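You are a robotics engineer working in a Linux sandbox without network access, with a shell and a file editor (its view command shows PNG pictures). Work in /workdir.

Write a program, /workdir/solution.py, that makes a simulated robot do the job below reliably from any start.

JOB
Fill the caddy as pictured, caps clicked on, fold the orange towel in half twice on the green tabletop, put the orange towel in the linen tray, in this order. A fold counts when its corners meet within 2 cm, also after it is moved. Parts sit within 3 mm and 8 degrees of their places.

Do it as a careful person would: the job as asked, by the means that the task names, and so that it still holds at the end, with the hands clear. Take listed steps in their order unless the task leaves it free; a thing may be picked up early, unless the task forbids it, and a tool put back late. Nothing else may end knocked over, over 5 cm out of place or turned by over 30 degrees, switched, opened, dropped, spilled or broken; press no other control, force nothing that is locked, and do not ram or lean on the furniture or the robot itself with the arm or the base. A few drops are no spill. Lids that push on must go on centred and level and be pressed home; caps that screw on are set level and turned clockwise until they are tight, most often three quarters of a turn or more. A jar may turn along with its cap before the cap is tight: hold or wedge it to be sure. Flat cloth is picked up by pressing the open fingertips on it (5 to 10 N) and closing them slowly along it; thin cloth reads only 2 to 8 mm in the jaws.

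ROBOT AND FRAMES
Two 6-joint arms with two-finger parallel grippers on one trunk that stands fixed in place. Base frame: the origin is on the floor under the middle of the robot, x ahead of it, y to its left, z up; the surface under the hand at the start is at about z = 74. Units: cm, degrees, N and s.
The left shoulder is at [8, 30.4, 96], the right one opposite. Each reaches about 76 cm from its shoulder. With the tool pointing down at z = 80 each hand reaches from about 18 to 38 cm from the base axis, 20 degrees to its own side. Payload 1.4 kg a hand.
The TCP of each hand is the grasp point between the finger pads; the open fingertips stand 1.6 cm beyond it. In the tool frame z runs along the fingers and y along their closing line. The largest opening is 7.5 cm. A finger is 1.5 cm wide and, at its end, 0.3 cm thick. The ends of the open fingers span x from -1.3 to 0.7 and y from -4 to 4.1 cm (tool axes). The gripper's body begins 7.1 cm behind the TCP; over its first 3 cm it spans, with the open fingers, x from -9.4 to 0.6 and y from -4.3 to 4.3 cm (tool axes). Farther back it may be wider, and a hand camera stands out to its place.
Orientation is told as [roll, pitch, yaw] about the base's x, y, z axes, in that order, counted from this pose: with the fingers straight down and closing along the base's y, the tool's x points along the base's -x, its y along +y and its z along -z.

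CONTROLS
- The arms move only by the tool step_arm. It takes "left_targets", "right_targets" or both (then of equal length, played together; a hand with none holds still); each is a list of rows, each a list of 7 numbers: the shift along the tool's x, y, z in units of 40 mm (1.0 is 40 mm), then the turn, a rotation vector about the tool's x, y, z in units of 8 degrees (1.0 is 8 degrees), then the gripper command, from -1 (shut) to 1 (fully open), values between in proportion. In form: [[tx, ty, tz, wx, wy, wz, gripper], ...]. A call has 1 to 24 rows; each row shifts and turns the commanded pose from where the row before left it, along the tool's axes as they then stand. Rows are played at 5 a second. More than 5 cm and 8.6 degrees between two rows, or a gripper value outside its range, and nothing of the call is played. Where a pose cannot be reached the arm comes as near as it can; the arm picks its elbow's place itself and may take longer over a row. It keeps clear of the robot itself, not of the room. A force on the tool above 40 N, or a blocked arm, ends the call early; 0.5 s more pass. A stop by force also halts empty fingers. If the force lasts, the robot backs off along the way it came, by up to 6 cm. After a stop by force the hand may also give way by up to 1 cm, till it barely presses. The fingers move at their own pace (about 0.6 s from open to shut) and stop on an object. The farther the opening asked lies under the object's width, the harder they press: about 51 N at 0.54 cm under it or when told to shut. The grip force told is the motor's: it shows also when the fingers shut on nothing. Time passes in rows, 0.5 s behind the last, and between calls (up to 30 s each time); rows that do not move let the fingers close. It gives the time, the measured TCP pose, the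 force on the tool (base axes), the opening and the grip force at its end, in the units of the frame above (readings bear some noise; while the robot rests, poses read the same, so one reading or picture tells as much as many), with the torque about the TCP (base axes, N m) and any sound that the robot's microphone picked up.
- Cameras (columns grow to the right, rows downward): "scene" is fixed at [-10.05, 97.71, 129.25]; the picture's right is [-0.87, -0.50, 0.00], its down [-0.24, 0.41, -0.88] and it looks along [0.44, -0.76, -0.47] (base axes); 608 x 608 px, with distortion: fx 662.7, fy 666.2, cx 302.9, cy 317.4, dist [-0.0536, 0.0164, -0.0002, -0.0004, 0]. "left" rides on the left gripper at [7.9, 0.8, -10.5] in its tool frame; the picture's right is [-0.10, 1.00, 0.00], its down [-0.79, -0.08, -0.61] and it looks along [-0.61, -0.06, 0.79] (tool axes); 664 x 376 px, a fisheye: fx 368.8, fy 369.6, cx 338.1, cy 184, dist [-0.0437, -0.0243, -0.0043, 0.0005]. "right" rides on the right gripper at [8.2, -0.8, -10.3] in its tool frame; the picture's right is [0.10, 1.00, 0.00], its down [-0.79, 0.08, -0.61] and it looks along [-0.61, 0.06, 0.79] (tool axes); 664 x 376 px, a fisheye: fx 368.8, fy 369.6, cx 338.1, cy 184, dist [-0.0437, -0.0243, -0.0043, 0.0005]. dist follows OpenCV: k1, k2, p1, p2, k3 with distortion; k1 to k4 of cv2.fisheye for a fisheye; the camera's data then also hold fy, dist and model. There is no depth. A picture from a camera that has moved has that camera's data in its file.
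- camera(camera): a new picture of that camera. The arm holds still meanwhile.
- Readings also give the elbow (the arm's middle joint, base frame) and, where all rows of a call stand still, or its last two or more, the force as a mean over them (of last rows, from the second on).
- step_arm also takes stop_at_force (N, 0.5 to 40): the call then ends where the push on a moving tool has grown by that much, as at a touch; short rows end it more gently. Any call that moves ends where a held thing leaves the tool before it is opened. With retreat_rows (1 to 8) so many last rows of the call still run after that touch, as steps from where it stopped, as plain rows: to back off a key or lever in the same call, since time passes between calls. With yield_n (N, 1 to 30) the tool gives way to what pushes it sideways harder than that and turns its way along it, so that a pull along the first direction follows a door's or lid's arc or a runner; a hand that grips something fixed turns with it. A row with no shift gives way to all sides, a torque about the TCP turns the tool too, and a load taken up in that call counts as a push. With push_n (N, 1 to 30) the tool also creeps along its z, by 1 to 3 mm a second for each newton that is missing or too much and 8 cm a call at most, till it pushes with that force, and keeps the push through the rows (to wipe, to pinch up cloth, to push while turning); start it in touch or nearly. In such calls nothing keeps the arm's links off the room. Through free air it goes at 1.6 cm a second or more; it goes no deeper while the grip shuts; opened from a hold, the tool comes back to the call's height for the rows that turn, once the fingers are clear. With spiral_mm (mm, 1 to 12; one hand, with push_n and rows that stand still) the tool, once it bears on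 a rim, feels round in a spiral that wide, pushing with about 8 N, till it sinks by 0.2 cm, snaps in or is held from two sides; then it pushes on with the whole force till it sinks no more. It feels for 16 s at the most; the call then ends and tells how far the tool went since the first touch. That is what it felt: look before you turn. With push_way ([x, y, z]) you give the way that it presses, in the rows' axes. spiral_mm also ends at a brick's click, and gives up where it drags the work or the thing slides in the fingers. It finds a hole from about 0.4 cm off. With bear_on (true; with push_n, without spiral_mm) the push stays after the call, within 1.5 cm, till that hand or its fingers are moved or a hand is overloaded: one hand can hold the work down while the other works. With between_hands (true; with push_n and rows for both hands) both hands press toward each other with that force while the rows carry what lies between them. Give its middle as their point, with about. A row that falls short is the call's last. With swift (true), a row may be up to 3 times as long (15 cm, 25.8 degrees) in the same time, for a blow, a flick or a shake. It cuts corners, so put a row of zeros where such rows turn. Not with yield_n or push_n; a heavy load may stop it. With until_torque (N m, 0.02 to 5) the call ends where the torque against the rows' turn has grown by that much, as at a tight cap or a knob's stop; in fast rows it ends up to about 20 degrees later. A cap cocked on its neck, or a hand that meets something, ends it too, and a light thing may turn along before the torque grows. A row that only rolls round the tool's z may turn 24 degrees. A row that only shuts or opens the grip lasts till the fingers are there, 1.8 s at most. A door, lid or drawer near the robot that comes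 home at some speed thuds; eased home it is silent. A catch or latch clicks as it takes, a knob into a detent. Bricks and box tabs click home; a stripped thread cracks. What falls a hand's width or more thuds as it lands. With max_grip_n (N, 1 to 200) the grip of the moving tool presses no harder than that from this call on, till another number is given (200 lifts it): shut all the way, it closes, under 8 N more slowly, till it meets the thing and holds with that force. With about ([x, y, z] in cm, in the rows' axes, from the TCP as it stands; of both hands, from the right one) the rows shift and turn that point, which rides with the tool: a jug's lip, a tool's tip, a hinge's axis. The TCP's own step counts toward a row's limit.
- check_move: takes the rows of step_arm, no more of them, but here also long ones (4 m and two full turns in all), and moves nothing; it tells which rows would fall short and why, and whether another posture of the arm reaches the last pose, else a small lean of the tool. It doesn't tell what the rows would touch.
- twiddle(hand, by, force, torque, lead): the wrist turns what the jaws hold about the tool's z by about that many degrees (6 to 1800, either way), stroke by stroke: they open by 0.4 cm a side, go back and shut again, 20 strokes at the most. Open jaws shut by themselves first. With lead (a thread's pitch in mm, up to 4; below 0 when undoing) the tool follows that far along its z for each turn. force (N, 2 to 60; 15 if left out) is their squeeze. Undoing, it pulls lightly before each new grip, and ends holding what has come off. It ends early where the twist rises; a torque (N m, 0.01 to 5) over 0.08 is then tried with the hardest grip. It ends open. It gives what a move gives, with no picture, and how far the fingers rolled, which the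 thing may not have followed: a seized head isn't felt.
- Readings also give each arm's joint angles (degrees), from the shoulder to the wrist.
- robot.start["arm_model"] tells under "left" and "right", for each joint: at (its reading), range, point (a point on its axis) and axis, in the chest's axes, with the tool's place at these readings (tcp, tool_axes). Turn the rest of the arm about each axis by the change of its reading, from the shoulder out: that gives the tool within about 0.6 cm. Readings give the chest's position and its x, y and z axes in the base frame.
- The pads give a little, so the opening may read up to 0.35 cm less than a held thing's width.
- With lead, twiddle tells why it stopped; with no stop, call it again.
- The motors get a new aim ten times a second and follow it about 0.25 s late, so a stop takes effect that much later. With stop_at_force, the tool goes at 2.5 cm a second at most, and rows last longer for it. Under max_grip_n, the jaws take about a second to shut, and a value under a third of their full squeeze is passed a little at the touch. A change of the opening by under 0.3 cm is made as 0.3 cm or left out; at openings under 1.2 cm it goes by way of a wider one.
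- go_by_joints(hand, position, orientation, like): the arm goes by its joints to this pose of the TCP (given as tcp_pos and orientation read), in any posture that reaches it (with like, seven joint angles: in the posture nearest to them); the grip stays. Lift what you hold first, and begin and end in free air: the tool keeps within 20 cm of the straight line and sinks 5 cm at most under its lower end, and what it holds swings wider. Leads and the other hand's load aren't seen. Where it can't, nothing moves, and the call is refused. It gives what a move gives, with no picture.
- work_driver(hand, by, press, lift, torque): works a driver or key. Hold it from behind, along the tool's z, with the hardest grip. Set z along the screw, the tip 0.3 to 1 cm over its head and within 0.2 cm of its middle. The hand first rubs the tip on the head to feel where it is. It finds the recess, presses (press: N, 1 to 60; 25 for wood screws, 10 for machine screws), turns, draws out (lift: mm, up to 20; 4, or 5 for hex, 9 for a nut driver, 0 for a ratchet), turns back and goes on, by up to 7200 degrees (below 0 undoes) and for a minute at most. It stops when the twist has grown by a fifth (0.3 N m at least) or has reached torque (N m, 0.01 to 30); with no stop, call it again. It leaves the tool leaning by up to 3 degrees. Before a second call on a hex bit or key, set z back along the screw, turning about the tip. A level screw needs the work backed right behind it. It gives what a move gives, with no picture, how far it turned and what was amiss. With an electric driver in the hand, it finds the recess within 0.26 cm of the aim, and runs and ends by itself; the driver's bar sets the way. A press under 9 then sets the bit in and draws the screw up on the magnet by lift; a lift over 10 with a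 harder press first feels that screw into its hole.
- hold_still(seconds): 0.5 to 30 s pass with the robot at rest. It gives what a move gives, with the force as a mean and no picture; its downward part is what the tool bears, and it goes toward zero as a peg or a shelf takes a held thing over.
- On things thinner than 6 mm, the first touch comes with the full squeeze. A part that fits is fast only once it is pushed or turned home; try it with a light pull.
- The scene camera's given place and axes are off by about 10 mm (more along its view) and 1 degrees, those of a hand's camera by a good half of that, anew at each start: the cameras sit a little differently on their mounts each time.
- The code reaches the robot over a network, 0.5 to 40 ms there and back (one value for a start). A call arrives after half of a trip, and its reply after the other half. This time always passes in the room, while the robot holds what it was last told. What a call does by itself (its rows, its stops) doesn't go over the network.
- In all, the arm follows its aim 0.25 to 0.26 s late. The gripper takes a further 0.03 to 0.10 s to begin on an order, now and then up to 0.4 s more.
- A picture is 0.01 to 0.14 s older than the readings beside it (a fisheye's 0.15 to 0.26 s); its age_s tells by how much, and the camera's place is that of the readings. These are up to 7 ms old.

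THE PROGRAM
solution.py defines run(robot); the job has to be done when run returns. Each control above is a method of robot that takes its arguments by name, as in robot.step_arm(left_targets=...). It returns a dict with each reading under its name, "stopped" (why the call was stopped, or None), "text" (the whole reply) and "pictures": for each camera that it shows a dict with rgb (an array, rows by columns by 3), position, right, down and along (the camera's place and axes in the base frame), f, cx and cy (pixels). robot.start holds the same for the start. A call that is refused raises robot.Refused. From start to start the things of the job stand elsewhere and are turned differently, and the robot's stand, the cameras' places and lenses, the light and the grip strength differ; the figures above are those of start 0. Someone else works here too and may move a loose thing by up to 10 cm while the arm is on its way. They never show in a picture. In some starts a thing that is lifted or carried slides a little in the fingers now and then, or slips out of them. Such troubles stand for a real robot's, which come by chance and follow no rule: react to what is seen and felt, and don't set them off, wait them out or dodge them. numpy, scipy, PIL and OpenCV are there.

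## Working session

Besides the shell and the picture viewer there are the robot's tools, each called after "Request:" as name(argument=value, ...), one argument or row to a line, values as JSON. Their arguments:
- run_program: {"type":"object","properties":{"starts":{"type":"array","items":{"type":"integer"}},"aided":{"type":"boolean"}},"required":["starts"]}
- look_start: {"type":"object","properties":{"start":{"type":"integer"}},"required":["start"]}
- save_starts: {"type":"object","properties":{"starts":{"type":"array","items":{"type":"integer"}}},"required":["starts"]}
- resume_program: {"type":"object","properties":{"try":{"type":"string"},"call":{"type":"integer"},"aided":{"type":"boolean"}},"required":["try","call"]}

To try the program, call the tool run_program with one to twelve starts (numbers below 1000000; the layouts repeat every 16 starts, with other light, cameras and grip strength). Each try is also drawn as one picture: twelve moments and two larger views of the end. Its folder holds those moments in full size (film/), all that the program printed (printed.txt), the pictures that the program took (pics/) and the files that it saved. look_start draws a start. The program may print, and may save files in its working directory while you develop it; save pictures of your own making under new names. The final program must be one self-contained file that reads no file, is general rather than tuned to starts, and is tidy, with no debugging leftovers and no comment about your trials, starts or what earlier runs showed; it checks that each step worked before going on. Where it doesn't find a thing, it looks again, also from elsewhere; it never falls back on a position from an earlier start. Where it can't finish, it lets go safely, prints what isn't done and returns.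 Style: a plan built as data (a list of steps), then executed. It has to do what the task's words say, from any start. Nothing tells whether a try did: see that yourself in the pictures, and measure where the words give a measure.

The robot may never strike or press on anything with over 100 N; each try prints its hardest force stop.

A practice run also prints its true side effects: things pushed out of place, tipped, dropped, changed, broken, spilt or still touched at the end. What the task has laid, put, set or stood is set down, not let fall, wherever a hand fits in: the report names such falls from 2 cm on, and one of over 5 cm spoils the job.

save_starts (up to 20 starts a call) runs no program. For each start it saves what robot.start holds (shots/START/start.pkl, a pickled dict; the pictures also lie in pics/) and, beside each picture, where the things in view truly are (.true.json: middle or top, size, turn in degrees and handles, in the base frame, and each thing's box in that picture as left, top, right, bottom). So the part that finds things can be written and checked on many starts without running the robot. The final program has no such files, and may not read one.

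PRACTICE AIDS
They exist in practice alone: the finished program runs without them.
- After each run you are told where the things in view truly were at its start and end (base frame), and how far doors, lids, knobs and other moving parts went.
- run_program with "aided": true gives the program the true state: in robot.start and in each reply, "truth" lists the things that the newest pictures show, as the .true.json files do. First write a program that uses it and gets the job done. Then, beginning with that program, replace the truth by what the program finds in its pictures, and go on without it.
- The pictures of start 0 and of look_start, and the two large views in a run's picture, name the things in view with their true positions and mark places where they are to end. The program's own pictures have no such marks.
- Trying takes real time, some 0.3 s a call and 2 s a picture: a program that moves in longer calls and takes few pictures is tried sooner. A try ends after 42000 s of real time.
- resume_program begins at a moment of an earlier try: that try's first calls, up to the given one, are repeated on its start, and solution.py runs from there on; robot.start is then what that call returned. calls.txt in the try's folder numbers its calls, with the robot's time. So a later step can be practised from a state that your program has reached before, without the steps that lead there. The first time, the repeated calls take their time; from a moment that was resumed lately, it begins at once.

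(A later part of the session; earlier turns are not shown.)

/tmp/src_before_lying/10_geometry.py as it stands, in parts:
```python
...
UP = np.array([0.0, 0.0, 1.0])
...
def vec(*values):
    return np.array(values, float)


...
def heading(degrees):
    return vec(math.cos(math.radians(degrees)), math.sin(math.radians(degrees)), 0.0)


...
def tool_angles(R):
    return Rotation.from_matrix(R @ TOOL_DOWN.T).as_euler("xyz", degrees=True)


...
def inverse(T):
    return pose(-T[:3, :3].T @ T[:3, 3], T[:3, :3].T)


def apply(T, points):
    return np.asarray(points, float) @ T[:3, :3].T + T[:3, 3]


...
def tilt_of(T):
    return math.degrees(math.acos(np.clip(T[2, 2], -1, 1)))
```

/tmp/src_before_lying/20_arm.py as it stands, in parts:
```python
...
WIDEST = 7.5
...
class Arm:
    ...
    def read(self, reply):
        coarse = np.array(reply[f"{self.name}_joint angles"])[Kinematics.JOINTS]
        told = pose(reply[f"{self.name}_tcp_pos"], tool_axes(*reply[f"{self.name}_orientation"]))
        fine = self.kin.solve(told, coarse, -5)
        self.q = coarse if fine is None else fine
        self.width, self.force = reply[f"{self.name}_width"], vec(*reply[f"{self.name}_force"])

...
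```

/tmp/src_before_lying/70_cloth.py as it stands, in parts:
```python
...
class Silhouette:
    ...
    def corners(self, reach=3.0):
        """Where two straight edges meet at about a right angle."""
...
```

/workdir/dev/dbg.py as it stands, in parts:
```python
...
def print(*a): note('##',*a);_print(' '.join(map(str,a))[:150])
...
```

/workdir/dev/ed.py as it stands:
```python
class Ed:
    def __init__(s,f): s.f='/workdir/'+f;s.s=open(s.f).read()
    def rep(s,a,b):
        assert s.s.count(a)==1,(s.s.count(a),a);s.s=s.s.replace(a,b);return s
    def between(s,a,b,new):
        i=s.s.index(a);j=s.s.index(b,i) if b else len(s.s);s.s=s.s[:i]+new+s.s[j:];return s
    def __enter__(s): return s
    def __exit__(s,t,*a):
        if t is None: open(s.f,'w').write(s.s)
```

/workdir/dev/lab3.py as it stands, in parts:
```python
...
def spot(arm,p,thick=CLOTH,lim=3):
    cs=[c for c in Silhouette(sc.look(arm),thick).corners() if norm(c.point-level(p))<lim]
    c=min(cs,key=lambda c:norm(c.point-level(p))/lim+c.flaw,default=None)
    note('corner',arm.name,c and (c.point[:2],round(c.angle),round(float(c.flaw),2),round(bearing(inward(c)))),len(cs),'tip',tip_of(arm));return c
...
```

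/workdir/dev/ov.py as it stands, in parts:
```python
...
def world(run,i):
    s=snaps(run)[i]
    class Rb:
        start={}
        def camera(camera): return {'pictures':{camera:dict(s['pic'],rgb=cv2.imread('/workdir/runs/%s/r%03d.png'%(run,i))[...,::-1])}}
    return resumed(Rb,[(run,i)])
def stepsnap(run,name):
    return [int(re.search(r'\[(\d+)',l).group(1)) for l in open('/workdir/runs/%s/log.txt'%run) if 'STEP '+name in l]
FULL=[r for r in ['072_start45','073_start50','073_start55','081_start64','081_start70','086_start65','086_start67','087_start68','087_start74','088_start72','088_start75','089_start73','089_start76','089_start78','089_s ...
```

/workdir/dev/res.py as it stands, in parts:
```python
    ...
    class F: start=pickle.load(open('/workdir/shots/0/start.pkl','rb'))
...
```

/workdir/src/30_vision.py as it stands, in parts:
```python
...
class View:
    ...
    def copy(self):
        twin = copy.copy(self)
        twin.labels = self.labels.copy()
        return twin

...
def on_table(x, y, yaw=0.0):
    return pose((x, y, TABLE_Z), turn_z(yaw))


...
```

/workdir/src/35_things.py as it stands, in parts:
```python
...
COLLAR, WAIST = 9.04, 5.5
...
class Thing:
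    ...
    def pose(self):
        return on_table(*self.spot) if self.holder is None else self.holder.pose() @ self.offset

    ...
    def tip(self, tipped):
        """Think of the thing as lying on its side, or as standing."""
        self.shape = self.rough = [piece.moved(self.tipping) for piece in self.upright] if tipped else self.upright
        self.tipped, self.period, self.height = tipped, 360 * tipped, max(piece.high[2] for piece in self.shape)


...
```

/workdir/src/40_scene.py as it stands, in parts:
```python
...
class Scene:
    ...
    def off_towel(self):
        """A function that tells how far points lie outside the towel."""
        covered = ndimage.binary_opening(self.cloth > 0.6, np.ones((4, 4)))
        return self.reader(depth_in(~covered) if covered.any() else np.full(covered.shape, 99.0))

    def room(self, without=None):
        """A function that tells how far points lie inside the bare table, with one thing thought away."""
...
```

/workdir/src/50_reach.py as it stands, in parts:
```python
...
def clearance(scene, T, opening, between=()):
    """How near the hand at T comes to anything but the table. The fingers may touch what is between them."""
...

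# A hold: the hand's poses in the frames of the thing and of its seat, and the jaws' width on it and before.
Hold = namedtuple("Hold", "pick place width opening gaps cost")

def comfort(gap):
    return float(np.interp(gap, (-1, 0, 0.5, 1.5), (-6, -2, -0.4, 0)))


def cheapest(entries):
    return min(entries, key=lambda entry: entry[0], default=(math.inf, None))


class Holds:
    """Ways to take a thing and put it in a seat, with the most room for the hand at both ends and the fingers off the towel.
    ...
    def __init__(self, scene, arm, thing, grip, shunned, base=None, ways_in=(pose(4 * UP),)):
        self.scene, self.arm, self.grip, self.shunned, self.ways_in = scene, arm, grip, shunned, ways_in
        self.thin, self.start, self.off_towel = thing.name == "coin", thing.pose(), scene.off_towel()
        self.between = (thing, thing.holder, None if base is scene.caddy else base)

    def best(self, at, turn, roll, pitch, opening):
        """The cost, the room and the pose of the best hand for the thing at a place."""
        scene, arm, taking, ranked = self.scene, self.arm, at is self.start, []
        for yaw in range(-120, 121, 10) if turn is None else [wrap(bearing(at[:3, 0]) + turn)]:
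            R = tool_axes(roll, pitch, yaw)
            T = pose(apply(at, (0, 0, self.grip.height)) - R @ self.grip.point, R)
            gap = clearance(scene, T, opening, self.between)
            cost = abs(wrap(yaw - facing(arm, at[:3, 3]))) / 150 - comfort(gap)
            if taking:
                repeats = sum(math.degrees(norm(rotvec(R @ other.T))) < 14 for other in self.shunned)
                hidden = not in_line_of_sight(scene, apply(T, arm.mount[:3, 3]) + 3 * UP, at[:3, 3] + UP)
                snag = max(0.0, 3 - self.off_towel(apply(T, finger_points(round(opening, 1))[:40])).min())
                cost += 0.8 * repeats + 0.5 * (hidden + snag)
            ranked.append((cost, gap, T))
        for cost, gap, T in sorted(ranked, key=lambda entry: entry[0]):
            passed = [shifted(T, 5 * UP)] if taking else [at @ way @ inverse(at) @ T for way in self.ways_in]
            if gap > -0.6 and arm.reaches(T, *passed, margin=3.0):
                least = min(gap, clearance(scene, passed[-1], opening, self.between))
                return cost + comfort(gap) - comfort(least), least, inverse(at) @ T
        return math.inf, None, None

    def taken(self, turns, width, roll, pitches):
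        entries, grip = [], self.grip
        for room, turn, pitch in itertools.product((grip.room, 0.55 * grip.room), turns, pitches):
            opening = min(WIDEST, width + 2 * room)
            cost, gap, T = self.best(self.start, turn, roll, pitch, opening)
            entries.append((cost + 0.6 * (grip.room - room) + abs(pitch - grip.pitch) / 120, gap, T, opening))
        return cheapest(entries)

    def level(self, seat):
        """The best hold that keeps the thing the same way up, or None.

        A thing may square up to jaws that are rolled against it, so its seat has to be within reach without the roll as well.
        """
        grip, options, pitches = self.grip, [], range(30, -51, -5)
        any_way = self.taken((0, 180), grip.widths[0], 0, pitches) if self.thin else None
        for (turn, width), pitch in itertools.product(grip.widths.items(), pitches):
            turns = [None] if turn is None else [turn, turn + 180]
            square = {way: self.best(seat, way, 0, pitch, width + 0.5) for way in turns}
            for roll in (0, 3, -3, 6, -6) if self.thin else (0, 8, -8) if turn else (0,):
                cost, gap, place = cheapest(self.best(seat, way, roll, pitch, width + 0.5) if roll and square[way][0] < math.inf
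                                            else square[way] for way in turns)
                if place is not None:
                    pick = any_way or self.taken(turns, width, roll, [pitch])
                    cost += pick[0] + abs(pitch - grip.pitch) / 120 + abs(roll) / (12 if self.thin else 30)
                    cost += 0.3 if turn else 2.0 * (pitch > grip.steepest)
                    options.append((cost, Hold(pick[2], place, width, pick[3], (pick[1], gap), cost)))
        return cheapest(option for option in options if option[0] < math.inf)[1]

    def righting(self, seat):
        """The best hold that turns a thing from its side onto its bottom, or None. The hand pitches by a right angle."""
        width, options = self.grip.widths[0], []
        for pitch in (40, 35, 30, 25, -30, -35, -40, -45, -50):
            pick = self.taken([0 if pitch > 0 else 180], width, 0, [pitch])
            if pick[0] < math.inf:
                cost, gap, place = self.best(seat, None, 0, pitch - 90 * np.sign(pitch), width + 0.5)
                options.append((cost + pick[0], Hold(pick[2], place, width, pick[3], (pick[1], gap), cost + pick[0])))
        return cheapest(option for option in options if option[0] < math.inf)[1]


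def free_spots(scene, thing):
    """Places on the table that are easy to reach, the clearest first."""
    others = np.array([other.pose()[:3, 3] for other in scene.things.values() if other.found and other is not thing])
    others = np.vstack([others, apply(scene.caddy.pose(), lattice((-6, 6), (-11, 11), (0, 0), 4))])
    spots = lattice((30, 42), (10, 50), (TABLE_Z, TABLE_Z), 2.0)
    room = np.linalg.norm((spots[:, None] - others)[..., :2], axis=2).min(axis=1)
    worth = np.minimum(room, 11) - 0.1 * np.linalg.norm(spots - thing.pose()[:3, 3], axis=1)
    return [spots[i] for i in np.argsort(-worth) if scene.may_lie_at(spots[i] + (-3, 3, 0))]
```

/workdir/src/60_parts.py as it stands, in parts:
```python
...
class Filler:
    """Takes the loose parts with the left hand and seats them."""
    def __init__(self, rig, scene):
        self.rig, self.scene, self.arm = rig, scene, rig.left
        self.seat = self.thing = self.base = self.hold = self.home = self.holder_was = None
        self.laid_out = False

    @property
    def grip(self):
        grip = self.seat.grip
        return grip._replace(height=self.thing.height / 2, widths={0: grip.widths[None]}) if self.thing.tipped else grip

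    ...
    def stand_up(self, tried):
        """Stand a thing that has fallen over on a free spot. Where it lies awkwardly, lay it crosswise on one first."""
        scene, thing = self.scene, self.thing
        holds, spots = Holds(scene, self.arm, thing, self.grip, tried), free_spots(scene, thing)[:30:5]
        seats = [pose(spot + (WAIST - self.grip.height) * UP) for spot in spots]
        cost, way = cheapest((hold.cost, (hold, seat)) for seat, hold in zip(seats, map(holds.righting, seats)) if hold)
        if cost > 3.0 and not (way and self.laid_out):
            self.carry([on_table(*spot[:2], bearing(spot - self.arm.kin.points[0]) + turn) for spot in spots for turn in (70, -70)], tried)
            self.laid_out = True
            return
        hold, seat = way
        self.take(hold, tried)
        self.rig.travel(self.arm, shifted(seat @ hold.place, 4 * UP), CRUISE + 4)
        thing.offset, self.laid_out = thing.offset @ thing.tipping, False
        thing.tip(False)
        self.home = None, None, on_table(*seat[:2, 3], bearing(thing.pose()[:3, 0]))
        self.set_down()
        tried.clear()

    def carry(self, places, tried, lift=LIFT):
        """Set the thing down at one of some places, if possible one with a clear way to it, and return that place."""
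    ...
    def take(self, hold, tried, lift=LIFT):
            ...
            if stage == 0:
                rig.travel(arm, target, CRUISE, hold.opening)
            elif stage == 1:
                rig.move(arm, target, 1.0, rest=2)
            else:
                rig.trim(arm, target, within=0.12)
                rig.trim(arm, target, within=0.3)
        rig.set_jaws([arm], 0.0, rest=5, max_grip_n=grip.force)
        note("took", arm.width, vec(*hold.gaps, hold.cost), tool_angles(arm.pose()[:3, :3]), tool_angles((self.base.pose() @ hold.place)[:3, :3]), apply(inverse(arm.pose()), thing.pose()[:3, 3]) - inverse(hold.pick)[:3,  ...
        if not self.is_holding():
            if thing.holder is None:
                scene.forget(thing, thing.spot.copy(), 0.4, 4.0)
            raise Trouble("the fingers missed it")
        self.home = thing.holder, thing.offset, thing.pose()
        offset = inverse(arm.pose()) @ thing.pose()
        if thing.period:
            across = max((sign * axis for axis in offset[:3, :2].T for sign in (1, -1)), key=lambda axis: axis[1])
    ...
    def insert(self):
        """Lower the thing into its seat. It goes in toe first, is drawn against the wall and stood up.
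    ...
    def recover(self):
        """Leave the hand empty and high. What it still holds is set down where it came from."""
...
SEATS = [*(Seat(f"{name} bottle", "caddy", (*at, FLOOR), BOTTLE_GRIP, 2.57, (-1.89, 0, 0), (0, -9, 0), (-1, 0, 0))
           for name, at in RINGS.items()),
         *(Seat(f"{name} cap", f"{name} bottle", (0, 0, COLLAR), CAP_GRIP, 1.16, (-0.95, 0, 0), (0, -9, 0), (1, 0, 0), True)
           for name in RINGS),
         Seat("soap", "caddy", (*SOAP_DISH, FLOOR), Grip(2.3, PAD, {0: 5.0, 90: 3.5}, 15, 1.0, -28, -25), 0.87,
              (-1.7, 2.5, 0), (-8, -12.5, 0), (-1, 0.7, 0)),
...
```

```bash
cd /workdir && python3 - <<'E'
import sys;sys.path.insert(0,'dev')
from ed import Ed
with Ed('src/50_reach.py') as e:
    e.rep('"pick place width opening gaps cost"','"pick place width opening cost"')
    e.rep('''# A hold: the hand's poses in the frames of the thing and of its seat, and the jaws' width on it and before.''','''# A hold: the hand's poses in the frames of the thing and of its seat, the jaws' width on it and before, and how awkward it is.''')
    e.rep('The cost, the room and the pose of the best hand','The cost and the pose of the best hand')
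    e.rep('comfort(least), least, inverse(at) @ T','comfort(least), inverse(at) @ T')
    e.rep('return math.inf, None, None','return math.inf, None')
    e.rep('cost, gap, T = self.best(self.start','cost, T = self.best(self.start')
    e.rep('/ 120, gap, T, opening))','/ 120, T, opening))')
    e.rep('''                cost, gap, place = cheapest(self.best(seat, way, roll, pitch, width + 0.5) if roll and square[way][0] < math.inf
                                            else square[way] for way in turns)
                if place is not None:
                    pick = any_way or self.taken(turns, width, roll, [pitch])
                    cost += pick[0] + abs''','''                cost, place = cheapest(self.best(seat, way, roll, pitch, width + 0.5) if roll and square[way][0] < math.inf
                                       else square[way] for way in turns)
                if place is not None:
                    toll, pick, opening = any_way or self.taken(turns, width, roll, [pitch])
                    cost += toll + abs''')
    e.rep('options.append((cost, Hold(pick[2], place, width, pick[3], (pick[1], gap), cost)))','options.append((cost, Hold(pick, place, width, opening, cost)))')
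    e.rep('''            pick = self.taken([0 if pitch > 0 else 180], width, 0, [pitch])
            if pick[0] < math.inf:
                cost, gap, place = self.best(seat, None, 0, pitch - 90 * np.sign(pitch), width + 0.5)
                options.append((cost + pick[0], Hold(pick[2], place, width, pick[3], (pick[1], gap), cost + pick[0])))
''','''            toll, pick, opening = self.taken([0 if pitch > 0 else 180], width, 0, [pitch])
            if pick is not None:
                cost, place = self.best(seat, None, 0, pitch - 90 * np.sign(pitch), width + 0.5)
                options.append((cost + toll, Hold(pick, place, width, opening, cost + toll)))
''')
    e.rep('''    def taken(self, turns, width, roll, pitches):
''','''    def taken(self, turns, width, roll, pitches):
        """The cost, the pose and the opening of the best hand to take the thing."""
''')
with Ed('src/60_parts.py') as e:
    e.rep('vec(*hold.gaps, hold.cost)','round(hold.cost, 2)')
E
cat > dev/ly.py <<'E'
"""kinematic dry run of standing a tipped thing up"""
import sys,time;sys.path.insert(0,'/workdir/dev')
exec(open('/workdir/dev/ov.py').read())
from multiprocessing import Pool
def one(k):
    rng=np.random.default_rng(k);run=FULL[k%len(FULL)];name=['blue bottle','green bottle','pink bottle','mug'][k//len(FULL)%4]
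    rig,sc,snap=world(run,stepsnap(run,'seat the '+name)[0]+1);F=Filler(rig,sc);t=sc.things[name];arm=rig.left
    F.seat=[s for s in SEATS if s.thing==name][0];F.thing,F.base=t,sc.caddy
    p=t.spot[:2].copy();t.tip(True)
    for _ in range(50):
        yaw=rng.uniform(-180,180);t.spot[:]=*(p+rng.uniform(0,7.5)*heading(yaw)[:2]+rng.normal(0,1.5,2)),yaw
        pts=apply(t.pose(),np.vstack([q.corners[::3] for q in t.shape]))
        if pts[:,0].min()>24 and all(q.gap(apply(inverse(o.pose()),pts)).min()>0 for o in sc.things.values() if o.found and o is not t for q in o.shape): break
    start=t.spot.copy();log=[];worst=[9,9]
    def play(paths,opening=None,**o):
        for q in paths[arm]:
            arm.q=q;arm.way[:]=0
            if opening is not None: arm.width=opening
            worst[0]=min(worst[0],clearance(sc,arm.pose(),arm.width,(t,)))
            if t.holder is arm:
                pts=apply(t.pose(),np.vstack([q.corners[::3] for q in t.shape]))
                worst[1]=min([worst[1]]+[q.gap(apply(inverse(o.pose()),pts)).min() for o in sc.things.values() if o.found and o is not t for q in o.shape])
    rig.play=play;rig.settle=lambda a:None;arm.adrift=False
    def jaws(a,w,**o): arm.width=w or F.hold.width-.1
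    rig.set_jaws=jaws;F.spots=lambda t:True;F.look=lambda w=None:None;sc.look=lambda a:None;sc.measure_held=lambda *a:None
    tk=F.take
    def take(h,*a): tk(h,*a);log.append(f"take c{h.cost:.1f} {tool_angles(arm.pose()[:3,:3])[1:].round()}")
    F.take=take;rl=F.release
    def rel(*a): log.append(f"put {tool_angles(arm.pose()[:3,:3])[1:].round()} {t.pose()[:3,3].round(1)} tilt {tilt_of(t.pose()):.0f}");rl(*a)
    F.release=rel;tried=[];t0=time.process_time()
    for i in range(6):
        if not t.tipped: break
        try: F.stand_up(tried)
        except Trouble as e: log.append('!!'+str(e));F.recover()
    return f"{k} {name} {start.round()} {'FAIL' if t.tipped else 'ok'} worst {np.round(worst,1)} {time.process_time()-t0:.0f}s "+' | '.join(log)
if __name__=='__main__':
    with Pool(6) as p:
        for r in p.imap(one,[int(a) for a in sys.argv[1:]] or range(76)): print(r)
E
nproc; time python3 dev/ly.py 2>&1 | cut -c1-260
```

```text
2
0 blue bottle [40. 61. 49.] FAIL worst [1.6 1.2] 28s take c0.8 [-15.  49.] | put [-15.  88.] [42.  42.  73.9] tilt 0 | take c1.2 [-20.  88.] | put [-20.  88.] [42.  42.  73.9] tilt 0 | take c1.2 [-20.  88.] | put [-20.  88.] [42.  42.  73.9] tilt 0 | take c1.2
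1 blue bottle [ 30.  35. -68.] ok worst [0.6 2.2] 1s take c1.6 [ 35. -68.] | put [-55.  10.] [42.  48.  73.8] tilt 0
2 blue bottle [ 31.  31. -86.] ok worst [-0.3  2. ] 6s take c1.1 [-10.  94.] | put [-10.  74.] [32.  32.  73.8] tilt 0 | take c5.2 [-35.  74.] | put [  55. -100.] [30.  26.  73.9] tilt 0
3 blue bottle [21. 62. 61.] ok worst [0.4 1.1] 6s take c0.7 [-10.  61.] | put [-10.  97.] [30.  42.  73.9] tilt 0 | take c1.9 [30. 97.] | put [-60.  10.] [42.  10.  73.9] tilt 0
4 blue bottle [ 29.  23. -69.] ok worst [0.9 1.6] 6s take c1.7 [  5. 111.] | put [ 5. 97.] [38.  46.  73.8] tilt 0 | take c1.5 [-35.  97.] | put [ 55. 100.] [32.  44.  73.9] tilt 0
5 blue bottle [ 35.  31. -23.] ok worst [0.5 1.7] 1s take c1.3 [ 35. -23.] | put [-55. -10.] [40.  18.  73.8] tilt 0
6 blue bottle [41. 33. 63.] ok worst [1.2 1.9] 6s take c1.1 [-10.  63.] | put [-10.  97.] [38.  46.  73.9] tilt 0 | take c0.9 [35. 97.] | put [-55.  20.] [40.  50.  73.9] tilt 0
7 blue bottle [33. 21. 45.] ok worst [-0.3  0.7] 7s take c3.2 [   5. -135.] | put [ 5. 70.] [40.  30.  73.8] tilt 0 | take c4.7 [-35.  70.] | put [ 55. -90.] [38.  26.  73.8] tilt 0
8 blue bottle [ 40.  20. 133.] ok worst [0.7 0.3] 7s take c0.9 [  0. -47.] | put [ 0. 54.] [42.  20.  73.9] tilt 0 | take c1.3 [-45.  54.] | put [ 45. -30.] [32.  34.  73.9] tilt 0
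9 blue bottle [ 31.  10. 133.] ok worst [0.2 2.4] 2s take c2.6 [-40. -47.] | put [50. 50.] [36.  12.  73.9] tilt 0
10 blue bottle [31. 28.  5.] FAIL worst [0.2 2.6] 24s take c0.7 [-10.   5.] | put [-10.  53.] [32.  22.  73.9] tilt 0 | take c0.8 [-10.  53.] | put [-10.  53.] [32.  22.  73.9] tilt 0 | take c0.8 [-10.  53.] | put [-10.  53.] [32.  22.  73.9] tilt 0 | take c0.
11 blue bottle [  42.   40. -134.] ok worst [1.7 2.2] 2s take c1.0 [-40.  46.] | put [ 50. -80.] [42.  30.  73.8] tilt 0
12 blue bottle [ 33.  -8. -29.] ok worst [1.2 0.1] 6s take c0.4 [-10. -29.] | put [-10.  34.] [34.  10.  73.9] tilt 0 | take c0.9 [35. 34.] | put [-55. -30.] [34.  10.  73.9] tilt 0
13 blue bottle [ 23.   7. -83.] ok worst [1.  3.7] 1s take c0.9 [ 35. -83.] | put [-55. -10.] [36.  18.  73.9] tilt 0
14 blue bottle [ 36.  35. 119.] ok worst [0.7 0. ] 7s take c1.5 [  0. -61.] | put [ 0. 66.] [34.  28.  73.9] tilt 0 | take c1.2 [-40.  66.] | put [ 50. -50.] [36.  40.  73.8] tilt 0
15 blue bottle [44. 51. 69.] ok worst [-0.6 -0.8] 5s take c1.4 [-10.  69.] | put [-10. -46.] [42.  46.  73.9] tilt 0 | take c5.6 [ 30. -46.] | put [-60. -20.] [36.  12.  73.9] tilt 0
16 blue bottle [36. 40. 24.] ok worst [0.3 1.7] 1s take c2.2 [30. 24.] | put [-60. -20.] [34.  36.  73.8] tilt 0
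17 blue bottle [ 33.   6. 124.] ok worst [1.4 1.5] 7s take c0.6 [-10. -56.] | put [-10.  34.] [34.  10.  73.8] tilt 0 | take c1.1 [-40.  34.] | put [50. 50.] [38.  16.  73.9] tilt 0
18 blue bottle [ 35. -11. -36.] ok worst [1.1 0.6] 6s take c1.6 [-10. -36.] | put [-10.  34.] [34.  10.  73.9] tilt 0 | take c0.9 [35. 34.] | put [-55. -10.] [38.  16.  73.9] tilt 0
19 green bottle [ 54.   5. -29.] ok worst [0.6 2.9] 5s take c0.6 [-20. -29.] | put [-20.  43.] [30.  18.  73.9] tilt 0 | take c1.3 [30. 43.] | put [-60. -10.] [36.  18.  73.9] tilt 0
20 green bottle [ 44.  -4. -79.] ok worst [1.8 3.3] 6s take c0.9 [-10. -79.] | put [-10.  97.] [42.  48.  73.8] tilt 0 | take c0.9 [35. 97.] | put [-55.  20.] [42.  48.  73.8] tilt 0
21 green bottle [ 30.  52. 101.] ok worst [1.8 7.1] 1s take c0.9 [ 35. 101.] | put [-55.  20.] [36.  48.  73.8] tilt 0
22 green bottle [ 35.  17. -48.] ok worst [1.3 1.8] 1s take c0.7 [ 35. -48.] | put [-55. -20.] [38.  10.  73.8] tilt 0
23 green bottle [30.  0. 70.] ok worst [1.5 1.7] 3s take c1.1 [ -40. -110.] | put [ 50. -30.] [30.  48.  73.8] tilt 0
24 green bottle [ 40.  51. -61.] ok worst [1.6 1.6] 2s take c1.2 [-40. 119.] | put [50. 30.] [30.  20.  73.9] tilt 0
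25 green bottle [  32.   24. -179.] ok worst [1.6 1.3] 7s take c0.5 [-10.   1.] | put [-10.  66.] [34.  28.  73.9] tilt 0 | take c1.1 [-40.  66.] | put [ 50. -40.] [34.  46.  73.8] tilt 0
26 green bottle [37. 47. -3.] ok worst [1.8 3.2] 5s take c0.7 [-10.  -3.] | put [-10. 106.] [34.  50.  73.9] tilt 0 | take c0.9 [ 35. 106.] | put [-55.  20.] [36.  48.  73.9] tilt 0
27 green bottle [38. 40. 71.] ok worst [0.3 3. ] 5s take c1.0 [-10.  71.] | put [-10.  86.] [34.  38.  73.9] tilt 0 | take c2.2 [30. 86.] | put [-60. -20.] [34.  38.  73.9] tilt 0
28 green bottle [31. 20. 10.] ok worst [0.  1.6] 1s take c2.8 [35. 10.] | put [-55. -20.] [36.  10.  73.8] tilt 0
29 green bottle [  32.   52. -133.] ok worst [-0.4  4.5] 2s take c0.7 [-45.  47.] | put [ 45. -50.] [30.  22.  73.9] tilt 0
30 green bottle [ 49.  26. -95.] ok worst [1.8 4.1] 3s take c1.0 [ 35. -95.] | put [-55.  10.] [42.  42.  73.9] tilt 0
31 green bottle [  21.   33. -120.] FAIL worst [9 9] 17s !!the hand has no room to take it | !!the hand has no room to take it | !!the hand has no room to take it | !!the hand has no room to take it | !!the hand has no room to take it | !!the hand has no room 
32 green bottle [  33.   32. -122.] ok worst [0.4 1.7] 3s take c2.1 [-45.  58.] | put [ 45. -50.] [32.  30.  73.8] tilt 0
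33 green bottle [ 32.  46. -20.] ok worst [1.5 2.4] 6s take c1.0 [-20. -20.] | put [-20. 107.] [30.  48.  73.8] tilt 0 | take c1.0 [ 35. 107.] | put [-55.  20.] [38.  40.  73.8] tilt 0
34 green bottle [  40.   38. -179.] ok worst [1.3 1.5] 2s take c0.9 [-40.   1.] | put [ 50. -70.] [42.  42.  73.9] tilt 0
35 green bottle [ 37.  43. -58.] ok worst [0.7 3.3] 1s take c2.5 [-35. 122.] | put [55. 90.] [32.  42.  73.8] tilt 0
36 green bottle [29. 22. 57.] ok worst [ 0.6 -0.1] 11s take c1.2 [-30.  57.] | put [-30.  55.] [36.  22.  73.8] tilt 0 | take c1.4 [-40.  55.] | put [-40.  57.] [40.  22.  73.8] tilt 0 | take c1.4 [30. 57.] | put [-60. -20.] [36.  10.  73.8] tilt 0
37 green bottle [ 29.  24. -59.] ok worst [0.2 1.4] 1s take c2.7 [ 30. -59.] | put [-60.  10.] [42.  42.  73.9] tilt 0
38 pink bottle [ 38.  54. 156.] ok worst [1.9 0.8] 2s take c1.0 [-40. -24.] | put [ 50. -40.] [32.  50.  73.8] tilt 0
39 pink bottle [31. 24. -2.] ok worst [1.1 1.6] 1s take c0.6 [35. -2.] | put [-55. -10.] [36.  24.  73.8] tilt 0
40 pink bottle [42. 41. 83.] ok worst [1.3 1.1] 5s take c1.1 [-10.  83.] | put [-10.  88.] [36.  40.  73.8] tilt 0 | take c0.9 [35. 88.] | put [-55.  10.] [36.  40.  73.8] tilt 0
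41 pink bottle [  21.   34. -104.] FAIL worst [9 9] 21s !!the hand has no room to take it | !!the hand has no room to take it | !!the hand has no room to take it | !!the hand has no room to take it | !!the hand has no room to take it | !!the hand has no room t
42 pink bottle [35. 26. 99.] ok worst [1.5 1.4] 2s take c1.1 [-40. -81.] | put [50. 30.] [30.  22.  73.9] tilt 0
43 pink bottle [31. 46. 31.] ok worst [0.8 0.8] 1s take c0.7 [30. 31.] | put [-60. -20.] [42.  16.  73.8] tilt 0
44 pink bottle [ 30.   7. -11.] ok worst [0.4 1.9] 1s take c1.7 [ 30. -11.] | put [-60.  20.] [40.  50.  73.9] tilt 0
45 pink bottle [34. 30. 26.] ok worst [0.8 5.5] 1s take c0.9 [30. 26.] | put [-60.  -0.] [38.  30.  73.8] tilt 0
46 pink bottle [ 33.  24. 146.] ok worst [0.3 2.4] 1s take c0.7 [-40. -34.] | put [ 50. -30.] [30.  36.  73.9] tilt 0
47 pink bottle [ 30.  29. 168.] ok worst [1.4 2.7] 7s take c0.5 [-10. -12.] | put [-10.  61.] [30.  26.  73.9] tilt 0 | take c1.0 [-45.  61.] | put [ 45. -40.] [30.  26.  73.8] tilt 0
48 pink bottle [ 55.  46. -40.] ok worst [1.3 1.1] 6s take c1.1 [-15. -40.] | put [-15.  99.] [42.  50.  73.8] tilt 0 | take c0.9 [35. 99.] | put [-55.  20.] [42.  50.  73.8] tilt 0
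49 pink bottle [ 41.   0. -49.] ok worst [1.  3.2] 5s take c0.5 [-10. -49.] | put [-10.  32.] [32.  10.  73.9] tilt 0 | take c1.0 [35. 32.] | put [-55. -30.] [34.  14.  73.9] tilt 0
50 pink bottle [32. 49. 47.] ok worst [1.8 4. ] 5s take c0.7 [-10.  47.] | put [-10. 105.] [32.  48.  73.9] tilt 0 | take c0.9 [ 35. 105.] | put [-55.  10.] [38.  42.  73.9] tilt 0
51 pink bottle [ 28.  50. 103.] ok worst [0.4 0.6] 1s take c1.9 [ 30. 103.] | put [-60.  20.] [34.  48.  73.9] tilt 0
52 pink bottle [43. 52. 42.] ok worst [1.8 5.6] 6s take c0.7 [-10.  42.] | put [-10. 104.] [36.  50.  73.8] tilt 0 | take c0.9 [ 35. 104.] | put [-55.  20.] [36.  50.  73.8] tilt 0
53 pink bottle [  41.   15. -176.] ok worst [1.7 5.9] 2s take c0.9 [-40.   4.] | put [50. 60.] [40.  12.  73.9] tilt 0
54 pink bottle [  43.   33. -100.] ok worst [0.9 3.1] 1s take c1.5 [-35.  80.] | put [55. 80.] [30.  38.  73.9] tilt 0
55 pink bottle [42. 27. -3.] ok worst [0.3 2.4] 6s take c1.0 [-10.  -3.] | put [-10.  59.] [38.  24.  73.9] tilt 0 | take c2.0 [30. 59.] | put [-60. -10.] [42.  22.  73.8] tilt 0
56 pink bottle [27. 46. 81.] ok worst [1.8 2.6] 1s take c0.8 [35. 81.] | put [-55. -30.] [34.  10.  73.9] tilt 0
57 mug [41. 16. 66.] ok worst [1.9 4.8] 2s take c1.2 [ -45. -114.] | put [42. 50.] [30.  32.  73.8] tilt 0
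58 mug [ 31.  42. -69.] ok worst [2.3 9. ] 2s take c1.0 [ 35. -69.] | put [-52.  20.] [36.  48.  73.8] tilt 0
59 mug [45. 29. 32.] ok worst [2.3 6.6] 5s take c0.7 [-20.  32.] | put [-20.  67.] [42.  28.  73.8] tilt 0 | take c0.9 [35. 67.] | put [-52. -10.] [38.  22.  73.8] tilt 0
60 mug [ 17.  38. -74.] FAIL worst [9 9] 19s !!the hand has no room to take it | !!the hand has no room to take it | !!the hand has no room to take it | !!the hand has no room to take it | !!the hand has no room to take it | !!the hand has no room to take it
61 mug [ 50.  36. -24.] ok worst [0.5 1.7] 5s take c1.4 [-30. -24.] | put [-30.  91.] [42.  44.  73.8] tilt 0 | take c1.0 [35. 91.] | put [-52.  10.] [42.  44.  73.8] tilt 0
62 mug [37. 14. 39.] ok worst [2.3 9. ] 1s take c0.8 [35. 39.] | put [-52. -20.] [36.  12.  73.8] tilt 0
63 mug [56. 50. 22.] ok worst [1.4 7.5] 4s take c0.7 [-20.  22.] | put [-20.  99.] [42.  50.  73.9] tilt 0 | take c1.0 [35. 99.] | put [-52.  20.] [38.  48.  73.9] tilt 0
64 mug [ 28.  39. 129.] ok worst [1.9 9. ] 2s take c0.9 [-45. -51.] | put [ 42. -30.] [30.  38.  73.8] tilt 0
65 mug [  45.   47. -163.] ok worst [1.7 2.3] 2s take c0.6 [-45.  17.] | put [ 42. -40.] [36.  44.  73.9] tilt 0
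66 mug [ 29.  49. 126.] ok worst [2.5 9. ] 2s take c1.0 [-40. -54.] | put [ 47. -30.] [30.  40.  73.9] tilt 0
67 mug [ 40.  31. -31.] ok worst [1.5 9. ] 1s take c0.8 [ 30. -31.] | put [-57.  -0.] [38.  30.  73.8] tilt 0
68 mug [42. 23. -6.] ok worst [2.3 4.8] 5s take c0.4 [-20.  -6.] | put [-20.  57.] [42.  22.  73.9] tilt 0 | take c0.9 [35. 57.] | put [-52.  -0.] [42.  30.  73.9] tilt 0
69 mug [  33.   23. -177.] ok worst [0.8 7. ] 6s take c0.5 [-20.   3.] | put [-20.  57.] [32.  24.  73.9] tilt 0 | take c1.0 [-45.  57.] | put [42. 40.] [32.  24.  73.8] tilt 0
70 mug [ 49.  52. -43.] ok worst [1.9 2.9] 6s take c1.2 [-35. -43.] | put [-35. 110.] [30.  50.  73.9] tilt 0 | take c1.1 [ 35. 110.] | put [-52. -20.] [40.  12.  73.9] tilt 0
71 mug [ 30.  33. -89.] ok worst [1.3 9. ] 2s take c1.0 [-45.  91.] | put [ 42. -20.] [30.  36.  73.8] tilt 0
72 mug [ 36.  48. 122.] ok worst [1.9 9. ] 2s take c1.1 [-45. -58.] | put [ 42. -40.] [30.  46.  73.8] tilt 0
73 mug [38. 26. -3.] ok worst [1.9 9. ] 5s take c0.5 [-20.  -3.] | put [-20.  63.] [38.  26.  73.9] tilt 0 | take c0.9 [35. 63.] | put [-52.   0.] [38.  30.  73.8] tilt 0
74 mug [32. 49. 23.] ok worst [1.5 9. ] 1s take c0.6 [30. 23.] | put [-57.  20.] [36.  50.  73.8] tilt 0
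75 mug [  37.   24. -103.] ok worst [2.5 4.9] 2s take c1.1 [-40.  77.] | put [47. 50.] [30.  26.  73.8] tilt 0
real	3m8.461s
user	6m6.975s
sys	0m1.139s
```

```bash
cd /workdir && python3 - <<'E'
import sys;sys.path.insert(0,'dev')
from ed import Ed
with Ed('src/60_parts.py') as e:
    e.between('''        """Stand a thing that has fallen over on a free spot.''','''        hold, seat = way''','''        """Stand a thing that has fallen over on a free spot. Where it lies awkwardly, lay it at a better place first."""
        scene, thing = self.scene, self.thing
        holds, spots = Holds(scene, self.arm, thing, self.grip, tried), free_spots(scene, thing)
        seats = [pose(spot + (WAIST - self.grip.height) * UP) for spot in spots[:40:5]]
        cost, way = cheapest((hold.cost, (hold, seat)) for seat, hold in zip(seats, map(holds.righting, seats)) if hold)
        if cost > 2.0:
            beds = sorted((on_table(*spot[:2], yaw) for spot in spots[::4] for yaw in range(0, 360, 20)), key=holds.awkwardness)
            if cost >= 2.0 + holds.awkwardness(beds[0]):
                self.carry(beds[:8], tried)
                return
''')
    e.rep('''        thing.offset, self.laid_out = thing.offset @ thing.tipping, False
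''','''        thing.offset = thing.offset @ thing.tipping
''')
    e.rep('''        self.laid_out = False
''','')
with Ed('src/50_reach.py') as e:
    e.rep('''

def free_spots(''','''
    def awkwardness(self, place):
        """How hard it would be to lay the thing on its side at a place, and to right it from there."""
        squeeze = -comfort(self.room(apply(place, [(x, 0, 0) for x in range(-5, 6)])).min() - 3.0)
        return squeeze + min(self.best(place, turn, 0, pitch, WIDEST - 1)[0] for turn, pitch in ((0, 35), (180, -40)))


def free_spots(''')
    e.rep('''        self.thin, self.start, self.off_towel = thing.name == "coin", thing.pose(), scene.off_towel()
''','''        self.thin, self.start, self.off_towel, self.room = thing.name == "coin", thing.pose(), scene.off_towel(), scene.room(thing)
''')
E
time python3 dev/ly.py 0 2 3 4 7 10 14 15 27 35 36 37 55 61 2>&1 | cut -c1-260
```

```text
0 blue bottle [40. 61. 49.] FAIL worst [2.2 2.4] 37s take c0.5 [-10.  49.] | put [-10. -60.] [30.  20.  73.8] tilt 0 | take c0.5 [-10. -60.] | put [-10. -40.] [32.  20.  73.8] tilt 0 | take c0.4 [-10. -40.] | put [-10. -40.] [32.  20.  73.8] tilt 0 | take c0.4
2 blue bottle [ 31.  31. -86.] ok worst [1.4 2. ] 10s take c0.9 [-10.  94.] | put [-10.  20.] [42.  10.  73.8] tilt 0 | take c1.0 [-45.  20.] | put [45. 50.] [42.  10.  73.9] tilt 0
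3 blue bottle [21. 62. 61.] FAIL worst [1.7 3.5] 38s take c0.2 [-10.  61.] | put [-10. -20.] [42.  10.  73.9] tilt 0 | take c0.1 [-10. -20.] | put [-10.  -0.] [38.  10.  73.9] tilt 0 | take c0.3 [-10.  -0.] | put [-10.  -0.] [38.  10.  73.9] tilt 0 | take c0.3
4 blue bottle [ 29.  23. -69.] FAIL worst [-4.  -1.4] 34s take c1.4 [-40. -69.] | put [-40. -20.] [34.  28.  73.8] tilt 0 | take c1.0 [-35. -20.] | put [-35.   0.] [38.  46.  73.8] tilt 0 | take c0.2 [-10.   0.] | put [-10.   0.] [38.  46.  73.8] tilt 0 | take
7 blue bottle [33. 21. 45.] FAIL worst [0.2 0.7] 37s take c3.1 [   5. -135.] | put [  5. -60.] [40.  30.  73.8] tilt 0 | take c0.8 [-10. -60.] | put [-10. -60.] [40.  30.  73.9] tilt 0 | take c0.8 [-10. -60.] | put [-10. -60.] [40.  30.  73.9] tilt 0 | take c0
10 blue bottle [31. 28.  5.] ok worst [0.2 2.6] 7s take c0.4 [-10.   5.] | put [-10. -40.] [34.  16.  73.9] tilt 0 | take c1.0 [ 30. -40.] | put [-60. -10.] [36.  20.  73.8] tilt 0
14 blue bottle [ 36.  35. 119.] FAIL worst [0.7 0. ] 46s take c1.0 [  0. -61.] | put [-0. -0.] [34.  30.  73.9] tilt 0 | take c0.3 [10. -0.] | put [10. -0.] [34.  30.  73.9] tilt 0 | take c0.3 [10.  0.] | put [10. -0.] [34.  30.  73.9] tilt 0 | take c0.3 [10. 
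15 blue bottle [44. 51. 69.] FAIL worst [0.8 2.9] 35s take c0.9 [-0. 69.] | put [ -0. -20.] [36.  12.  73.9] tilt 0 | take c0.1 [-15. -20.] | put [-15. -20.] [36.  10.  73.9] tilt 0 | take c0.0 [-10. -20.] | put [-10. -20.] [36.  10.  73.9] tilt 0 | take c0.0 
27 green bottle [38. 40. 71.] ok worst [0.7 3. ] 19s take c0.7 [-10.  71.] | put [-10.  40.] [36.  42.  73.9] tilt 0 | take c0.2 [-10.  40.] | put [-10.  20.] [36.  44.  73.9] tilt 0 | take c0.2 [-10.  20.] | put [-10.  40.] [34.  38.  73.9] tilt 0 | take c1.1
35 green bottle [ 37.  43. -58.] FAIL worst [2.3 2.6] 34s take c0.6 [-15. -58.] | put [-15.  20.] [38.  50.  73.8] tilt 0 | take c0.0 [-10.  20.] | put [-10.  20.] [38.  50.  73.8] tilt 0 | take c0.0 [-10.  20.] | put [-10.  20.] [38.  50.  73.8] tilt 0 | take
36 green bottle [29. 22. 57.] ok worst [1.3 1.2] 9s take c0.9 [-15.  57.] | put [-15.  40.] [40.  22.  73.8] tilt 0 | take c0.8 [35. 40.] | put [-55. -20.] [36.  10.  73.8] tilt 0
37 green bottle [ 29.  24. -59.] FAIL worst [-3.9  0.1] 34s take c0.7 [-10. -59.] | put [-10. -20.] [34.  10.  73.9] tilt 0 | take c0.0 [-10. -20.] | put [-10. -20.] [34.  10.  73.9] tilt 0 | take c0.0 [-10. -20.] | put [-10. -20.] [34.  10.  73.9] tilt 0 | ta
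55 pink bottle [42. 27. -3.] ok worst [0.8 2.5] 8s take c0.6 [-10.  -3.] | put [-10.  -0.] [36.  26.  73.9] tilt 0 | take c0.7 [30. -0.] | put [-60. -20.] [36.  10.  73.8] tilt 0
61 mug [ 50.  36. -24.] ok worst [0.5 1.7] 13s take c0.9 [-30. -24.] | put [-30.  20.] [36.  44.  73.8] tilt 0 | take c0.2 [-10.  20.] | put [-10. -20.] [30.  14.  73.9] tilt 0 | take c0.6 [ 35. -20.] | put [-52. -30.] [34.  20.  73.8] tilt 0
real	3m3.461s
user	6m3.116s
sys	0m0.621s
```

```bash
cd /workdir && python3 - <<'E'
import sys;sys.path.insert(0,'dev')
from ed import Ed
with Ed('src/60_parts.py') as e:
    e.rep('''            beds = sorted((on_table(*spot[:2], yaw) for spot in spots[::4] for yaw in range(0, 360, 20)), key=holds.awkwardness)
            if cost >= 2.0 + holds.awkwardness(beds[0]):
''','''            awkwardness = Holds(scene, self.arm, thing, self.grip, [], ways_in=[pose(9 * UP)]).awkwardness
            beds = sorted((on_table(*spot[:2], yaw) for spot in spots[::4] for yaw in range(0, 360, 20)), key=awkwardness)
            if cost >= 2.0 + awkwardness(beds[0]):
''')
with Ed('dev/ly.py') as e:
    e.rep('''            worst[0]=min(worst[0],clearance(sc,arm.pose(),arm.width,(t,)))
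''','''            c=clearance(sc,arm.pose(),arm.width,(t,));worst[0]=min(worst[0],c)
            if c<-.7: print(k,'HIT',round(c,1),arm.pose()[:3,3],tool_angles(arm.pose()[:3,:3]),[f.name for f in __import__('traceback').extract_stack()[-5:-1]])
''')
E
time python3 dev/ly.py 0 2 3 4 7 10 14 15 27 35 36 37 55 61 2>&1 | cut -c1-260
```

```text
4 HIT -2.3 [20.47 27.71 90.28] [-0.61 -4.83 11.51] ['carry', 'take', 'take', 'travel']
4 HIT -3.8 [20.2  28.55 90.31] [-1.81 -3.6   5.52] ['carry', 'take', 'take', 'travel']
4 HIT -3.8 [20.   29.36 90.32] [-3.36 -2.89 -0.43] ['carry', 'take', 'take', 'travel']
4 HIT -4.0 [19.86 30.15 90.33] [-5.12 -2.77 -6.33] ['carry', 'take', 'take', 'travel']
4 HIT -3.0 [19.79 30.92 90.31] [ -6.95  -3.28 -12.17] ['carry', 'take', 'take', 'travel']
4 HIT -1.0 [19.78 31.66 90.26] [ -8.69  -4.42 -17.9 ] ['carry', 'take', 'take', 'travel']
37 HIT -2.0 [20.56 28.24 90.24] [ 0.42 -8.11 15.21] ['carry', 'take', 'take', 'travel']
37 HIT -3.2 [20.67 28.35 90.26] [ 0.4  -7.7   9.02] ['carry', 'take', 'take', 'travel']
37 HIT -3.9 [20.83 28.46 90.28] [ 0.3  -7.39  2.83] ['carry', 'take', 'take', 'travel']
37 HIT -3.5 [21.04 28.58 90.28] [ 0.16 -7.18 -3.35] ['carry', 'take', 'take', 'travel']
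37 HIT -3.3 [21.3  28.69 90.28] [-0.02 -7.09 -9.53] ['carry', 'take', 'take', 'travel']
37 HIT -3.1 [21.6  28.79 90.27] [ -0.21  -7.1  -15.7 ] ['carry', 'take', 'take', 'travel']
37 HIT -2.5 [21.96 28.88 90.25] [ -0.38  -7.24 -21.87] ['carry', 'take', 'take', 'travel']
37 HIT -1.2 [22.36 28.94 90.23] [ -0.52  -7.48 -28.05] ['carry', 'take', 'take', 'travel']
0 blue bottle [40. 61. 49.] FAIL worst [2.2 2.4] 35s take c0.5 [-10.  49.] | put [-10. -60.] [30.  20.  73.8] tilt 0 | take c0.5 [-10. -60.] | put [-10. -40.] [32.  20.  73.8] tilt 0 | take c0.4 [-10. -40.] | put [-10. -40.] [32.  20.  73.8] tilt 0 | take c0.4
2 blue bottle [ 31.  31. -86.] ok worst [1.4 2. ] 9s take c0.9 [-10.  94.] | put [-10.  20.] [42.  10.  73.8] tilt 0 | take c1.0 [-45.  20.] | put [45. 50.] [42.  10.  73.9] tilt 0
3 blue bottle [21. 62. 61.] FAIL worst [1.7 3.5] 36s take c0.2 [-10.  61.] | put [-10. -20.] [42.  10.  73.9] tilt 0 | take c0.1 [-10. -20.] | put [-10.  -0.] [38.  10.  73.9] tilt 0 | take c0.3 [-10.  -0.] | put [-10.  -0.] [38.  10.  73.9] tilt 0 | take c0.3
4 blue bottle [ 29.  23. -69.] FAIL worst [-4.  -1.4] 33s take c1.4 [-40. -69.] | put [-40. -20.] [34.  28.  73.8] tilt 0 | take c1.0 [-35. -20.] | put [-35.   0.] [38.  46.  73.8] tilt 0 | take c0.2 [-10.   0.] | put [-10.   0.] [38.  46.  73.8] tilt 0 | take
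7 blue bottle [33. 21. 45.] FAIL worst [0.2 0.7] 36s take c3.1 [   5. -135.] | put [  5. -60.] [40.  30.  73.8] tilt 0 | take c0.8 [-10. -60.] | put [-10. -60.] [40.  30.  73.9] tilt 0 | take c0.8 [-10. -60.] | put [-10. -60.] [40.  30.  73.9] tilt 0 | take c0
10 blue bottle [31. 28.  5.] ok worst [0.2 2.6] 6s take c0.4 [-10.   5.] | put [-10. -40.] [34.  16.  73.9] tilt 0 | take c1.0 [ 30. -40.] | put [-60. -10.] [36.  20.  73.8] tilt 0
14 blue bottle [ 36.  35. 119.] ok worst [0.7 0. ] 9s take c1.2 [  0. -61.] | put [ 0. 40.] [34.  28.  73.9] tilt 0 | take c0.8 [-45.  40.] | put [45. 20.] [30.  26.  73.8] tilt 0
15 blue bottle [44. 51. 69.] FAIL worst [0.8 2.9] 33s take c0.9 [-0. 69.] | put [ -0. -20.] [36.  12.  73.9] tilt 0 | take c0.1 [-15. -20.] | put [-15. -20.] [36.  10.  73.9] tilt 0 | take c0.0 [-10. -20.] | put [-10. -20.] [36.  10.  73.9] tilt 0 | take c0.0 
27 green bottle [38. 40. 71.] ok worst [0.7 3. ] 18s take c0.7 [-10.  71.] | put [-10.  40.] [36.  42.  73.9] tilt 0 | take c0.2 [-10.  40.] | put [-10.  20.] [36.  44.  73.9] tilt 0 | take c0.2 [-10.  20.] | put [-10.  40.] [34.  38.  73.9] tilt 0 | take c1.1
35 green bottle [ 37.  43. -58.] FAIL worst [2.3 2.6] 32s take c0.6 [-15. -58.] | put [-15.  20.] [38.  50.  73.8] tilt 0 | take c0.0 [-10.  20.] | put [-10.  20.] [38.  50.  73.8] tilt 0 | take c0.0 [-10.  20.] | put [-10.  20.] [38.  50.  73.8] tilt 0 | take
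36 green bottle [29. 22. 57.] ok worst [1.3 1.2] 8s take c0.9 [-15.  57.] | put [-15.  40.] [40.  22.  73.8] tilt 0 | take c0.8 [35. 40.] | put [-55. -20.] [36.  10.  73.8] tilt 0
37 green bottle [ 29.  24. -59.] FAIL worst [-3.9  0.1] 32s take c0.7 [-10. -59.] | put [-10. -20.] [34.  10.  73.9] tilt 0 | take c0.0 [-10. -20.] | put [-10. -20.] [34.  10.  73.9] tilt 0 | take c0.0 [-10. -20.] | put [-10. -20.] [34.  10.  73.9] tilt 0 | ta
55 pink bottle [42. 27. -3.] ok worst [0.8 2.5] 7s take c0.6 [-10.  -3.] | put [-10.  -0.] [36.  26.  73.9] tilt 0 | take c0.7 [30. -0.] | put [-60. -20.] [36.  10.  73.8] tilt 0
61 mug [ 50.  36. -24.] ok worst [0.5 1.7] 12s take c0.9 [-30. -24.] | put [-30.  20.] [36.  44.  73.8] tilt 0 | take c0.2 [-10.  20.] | put [-10.   0.] [30.  32.  73.9] tilt 0 | take c0.5 [35.  0.] | put [-52.  10.] [36.  40.  73.8] tilt 0
real	2m37.781s
user	5m10.002s
sys	0m0.650s
```

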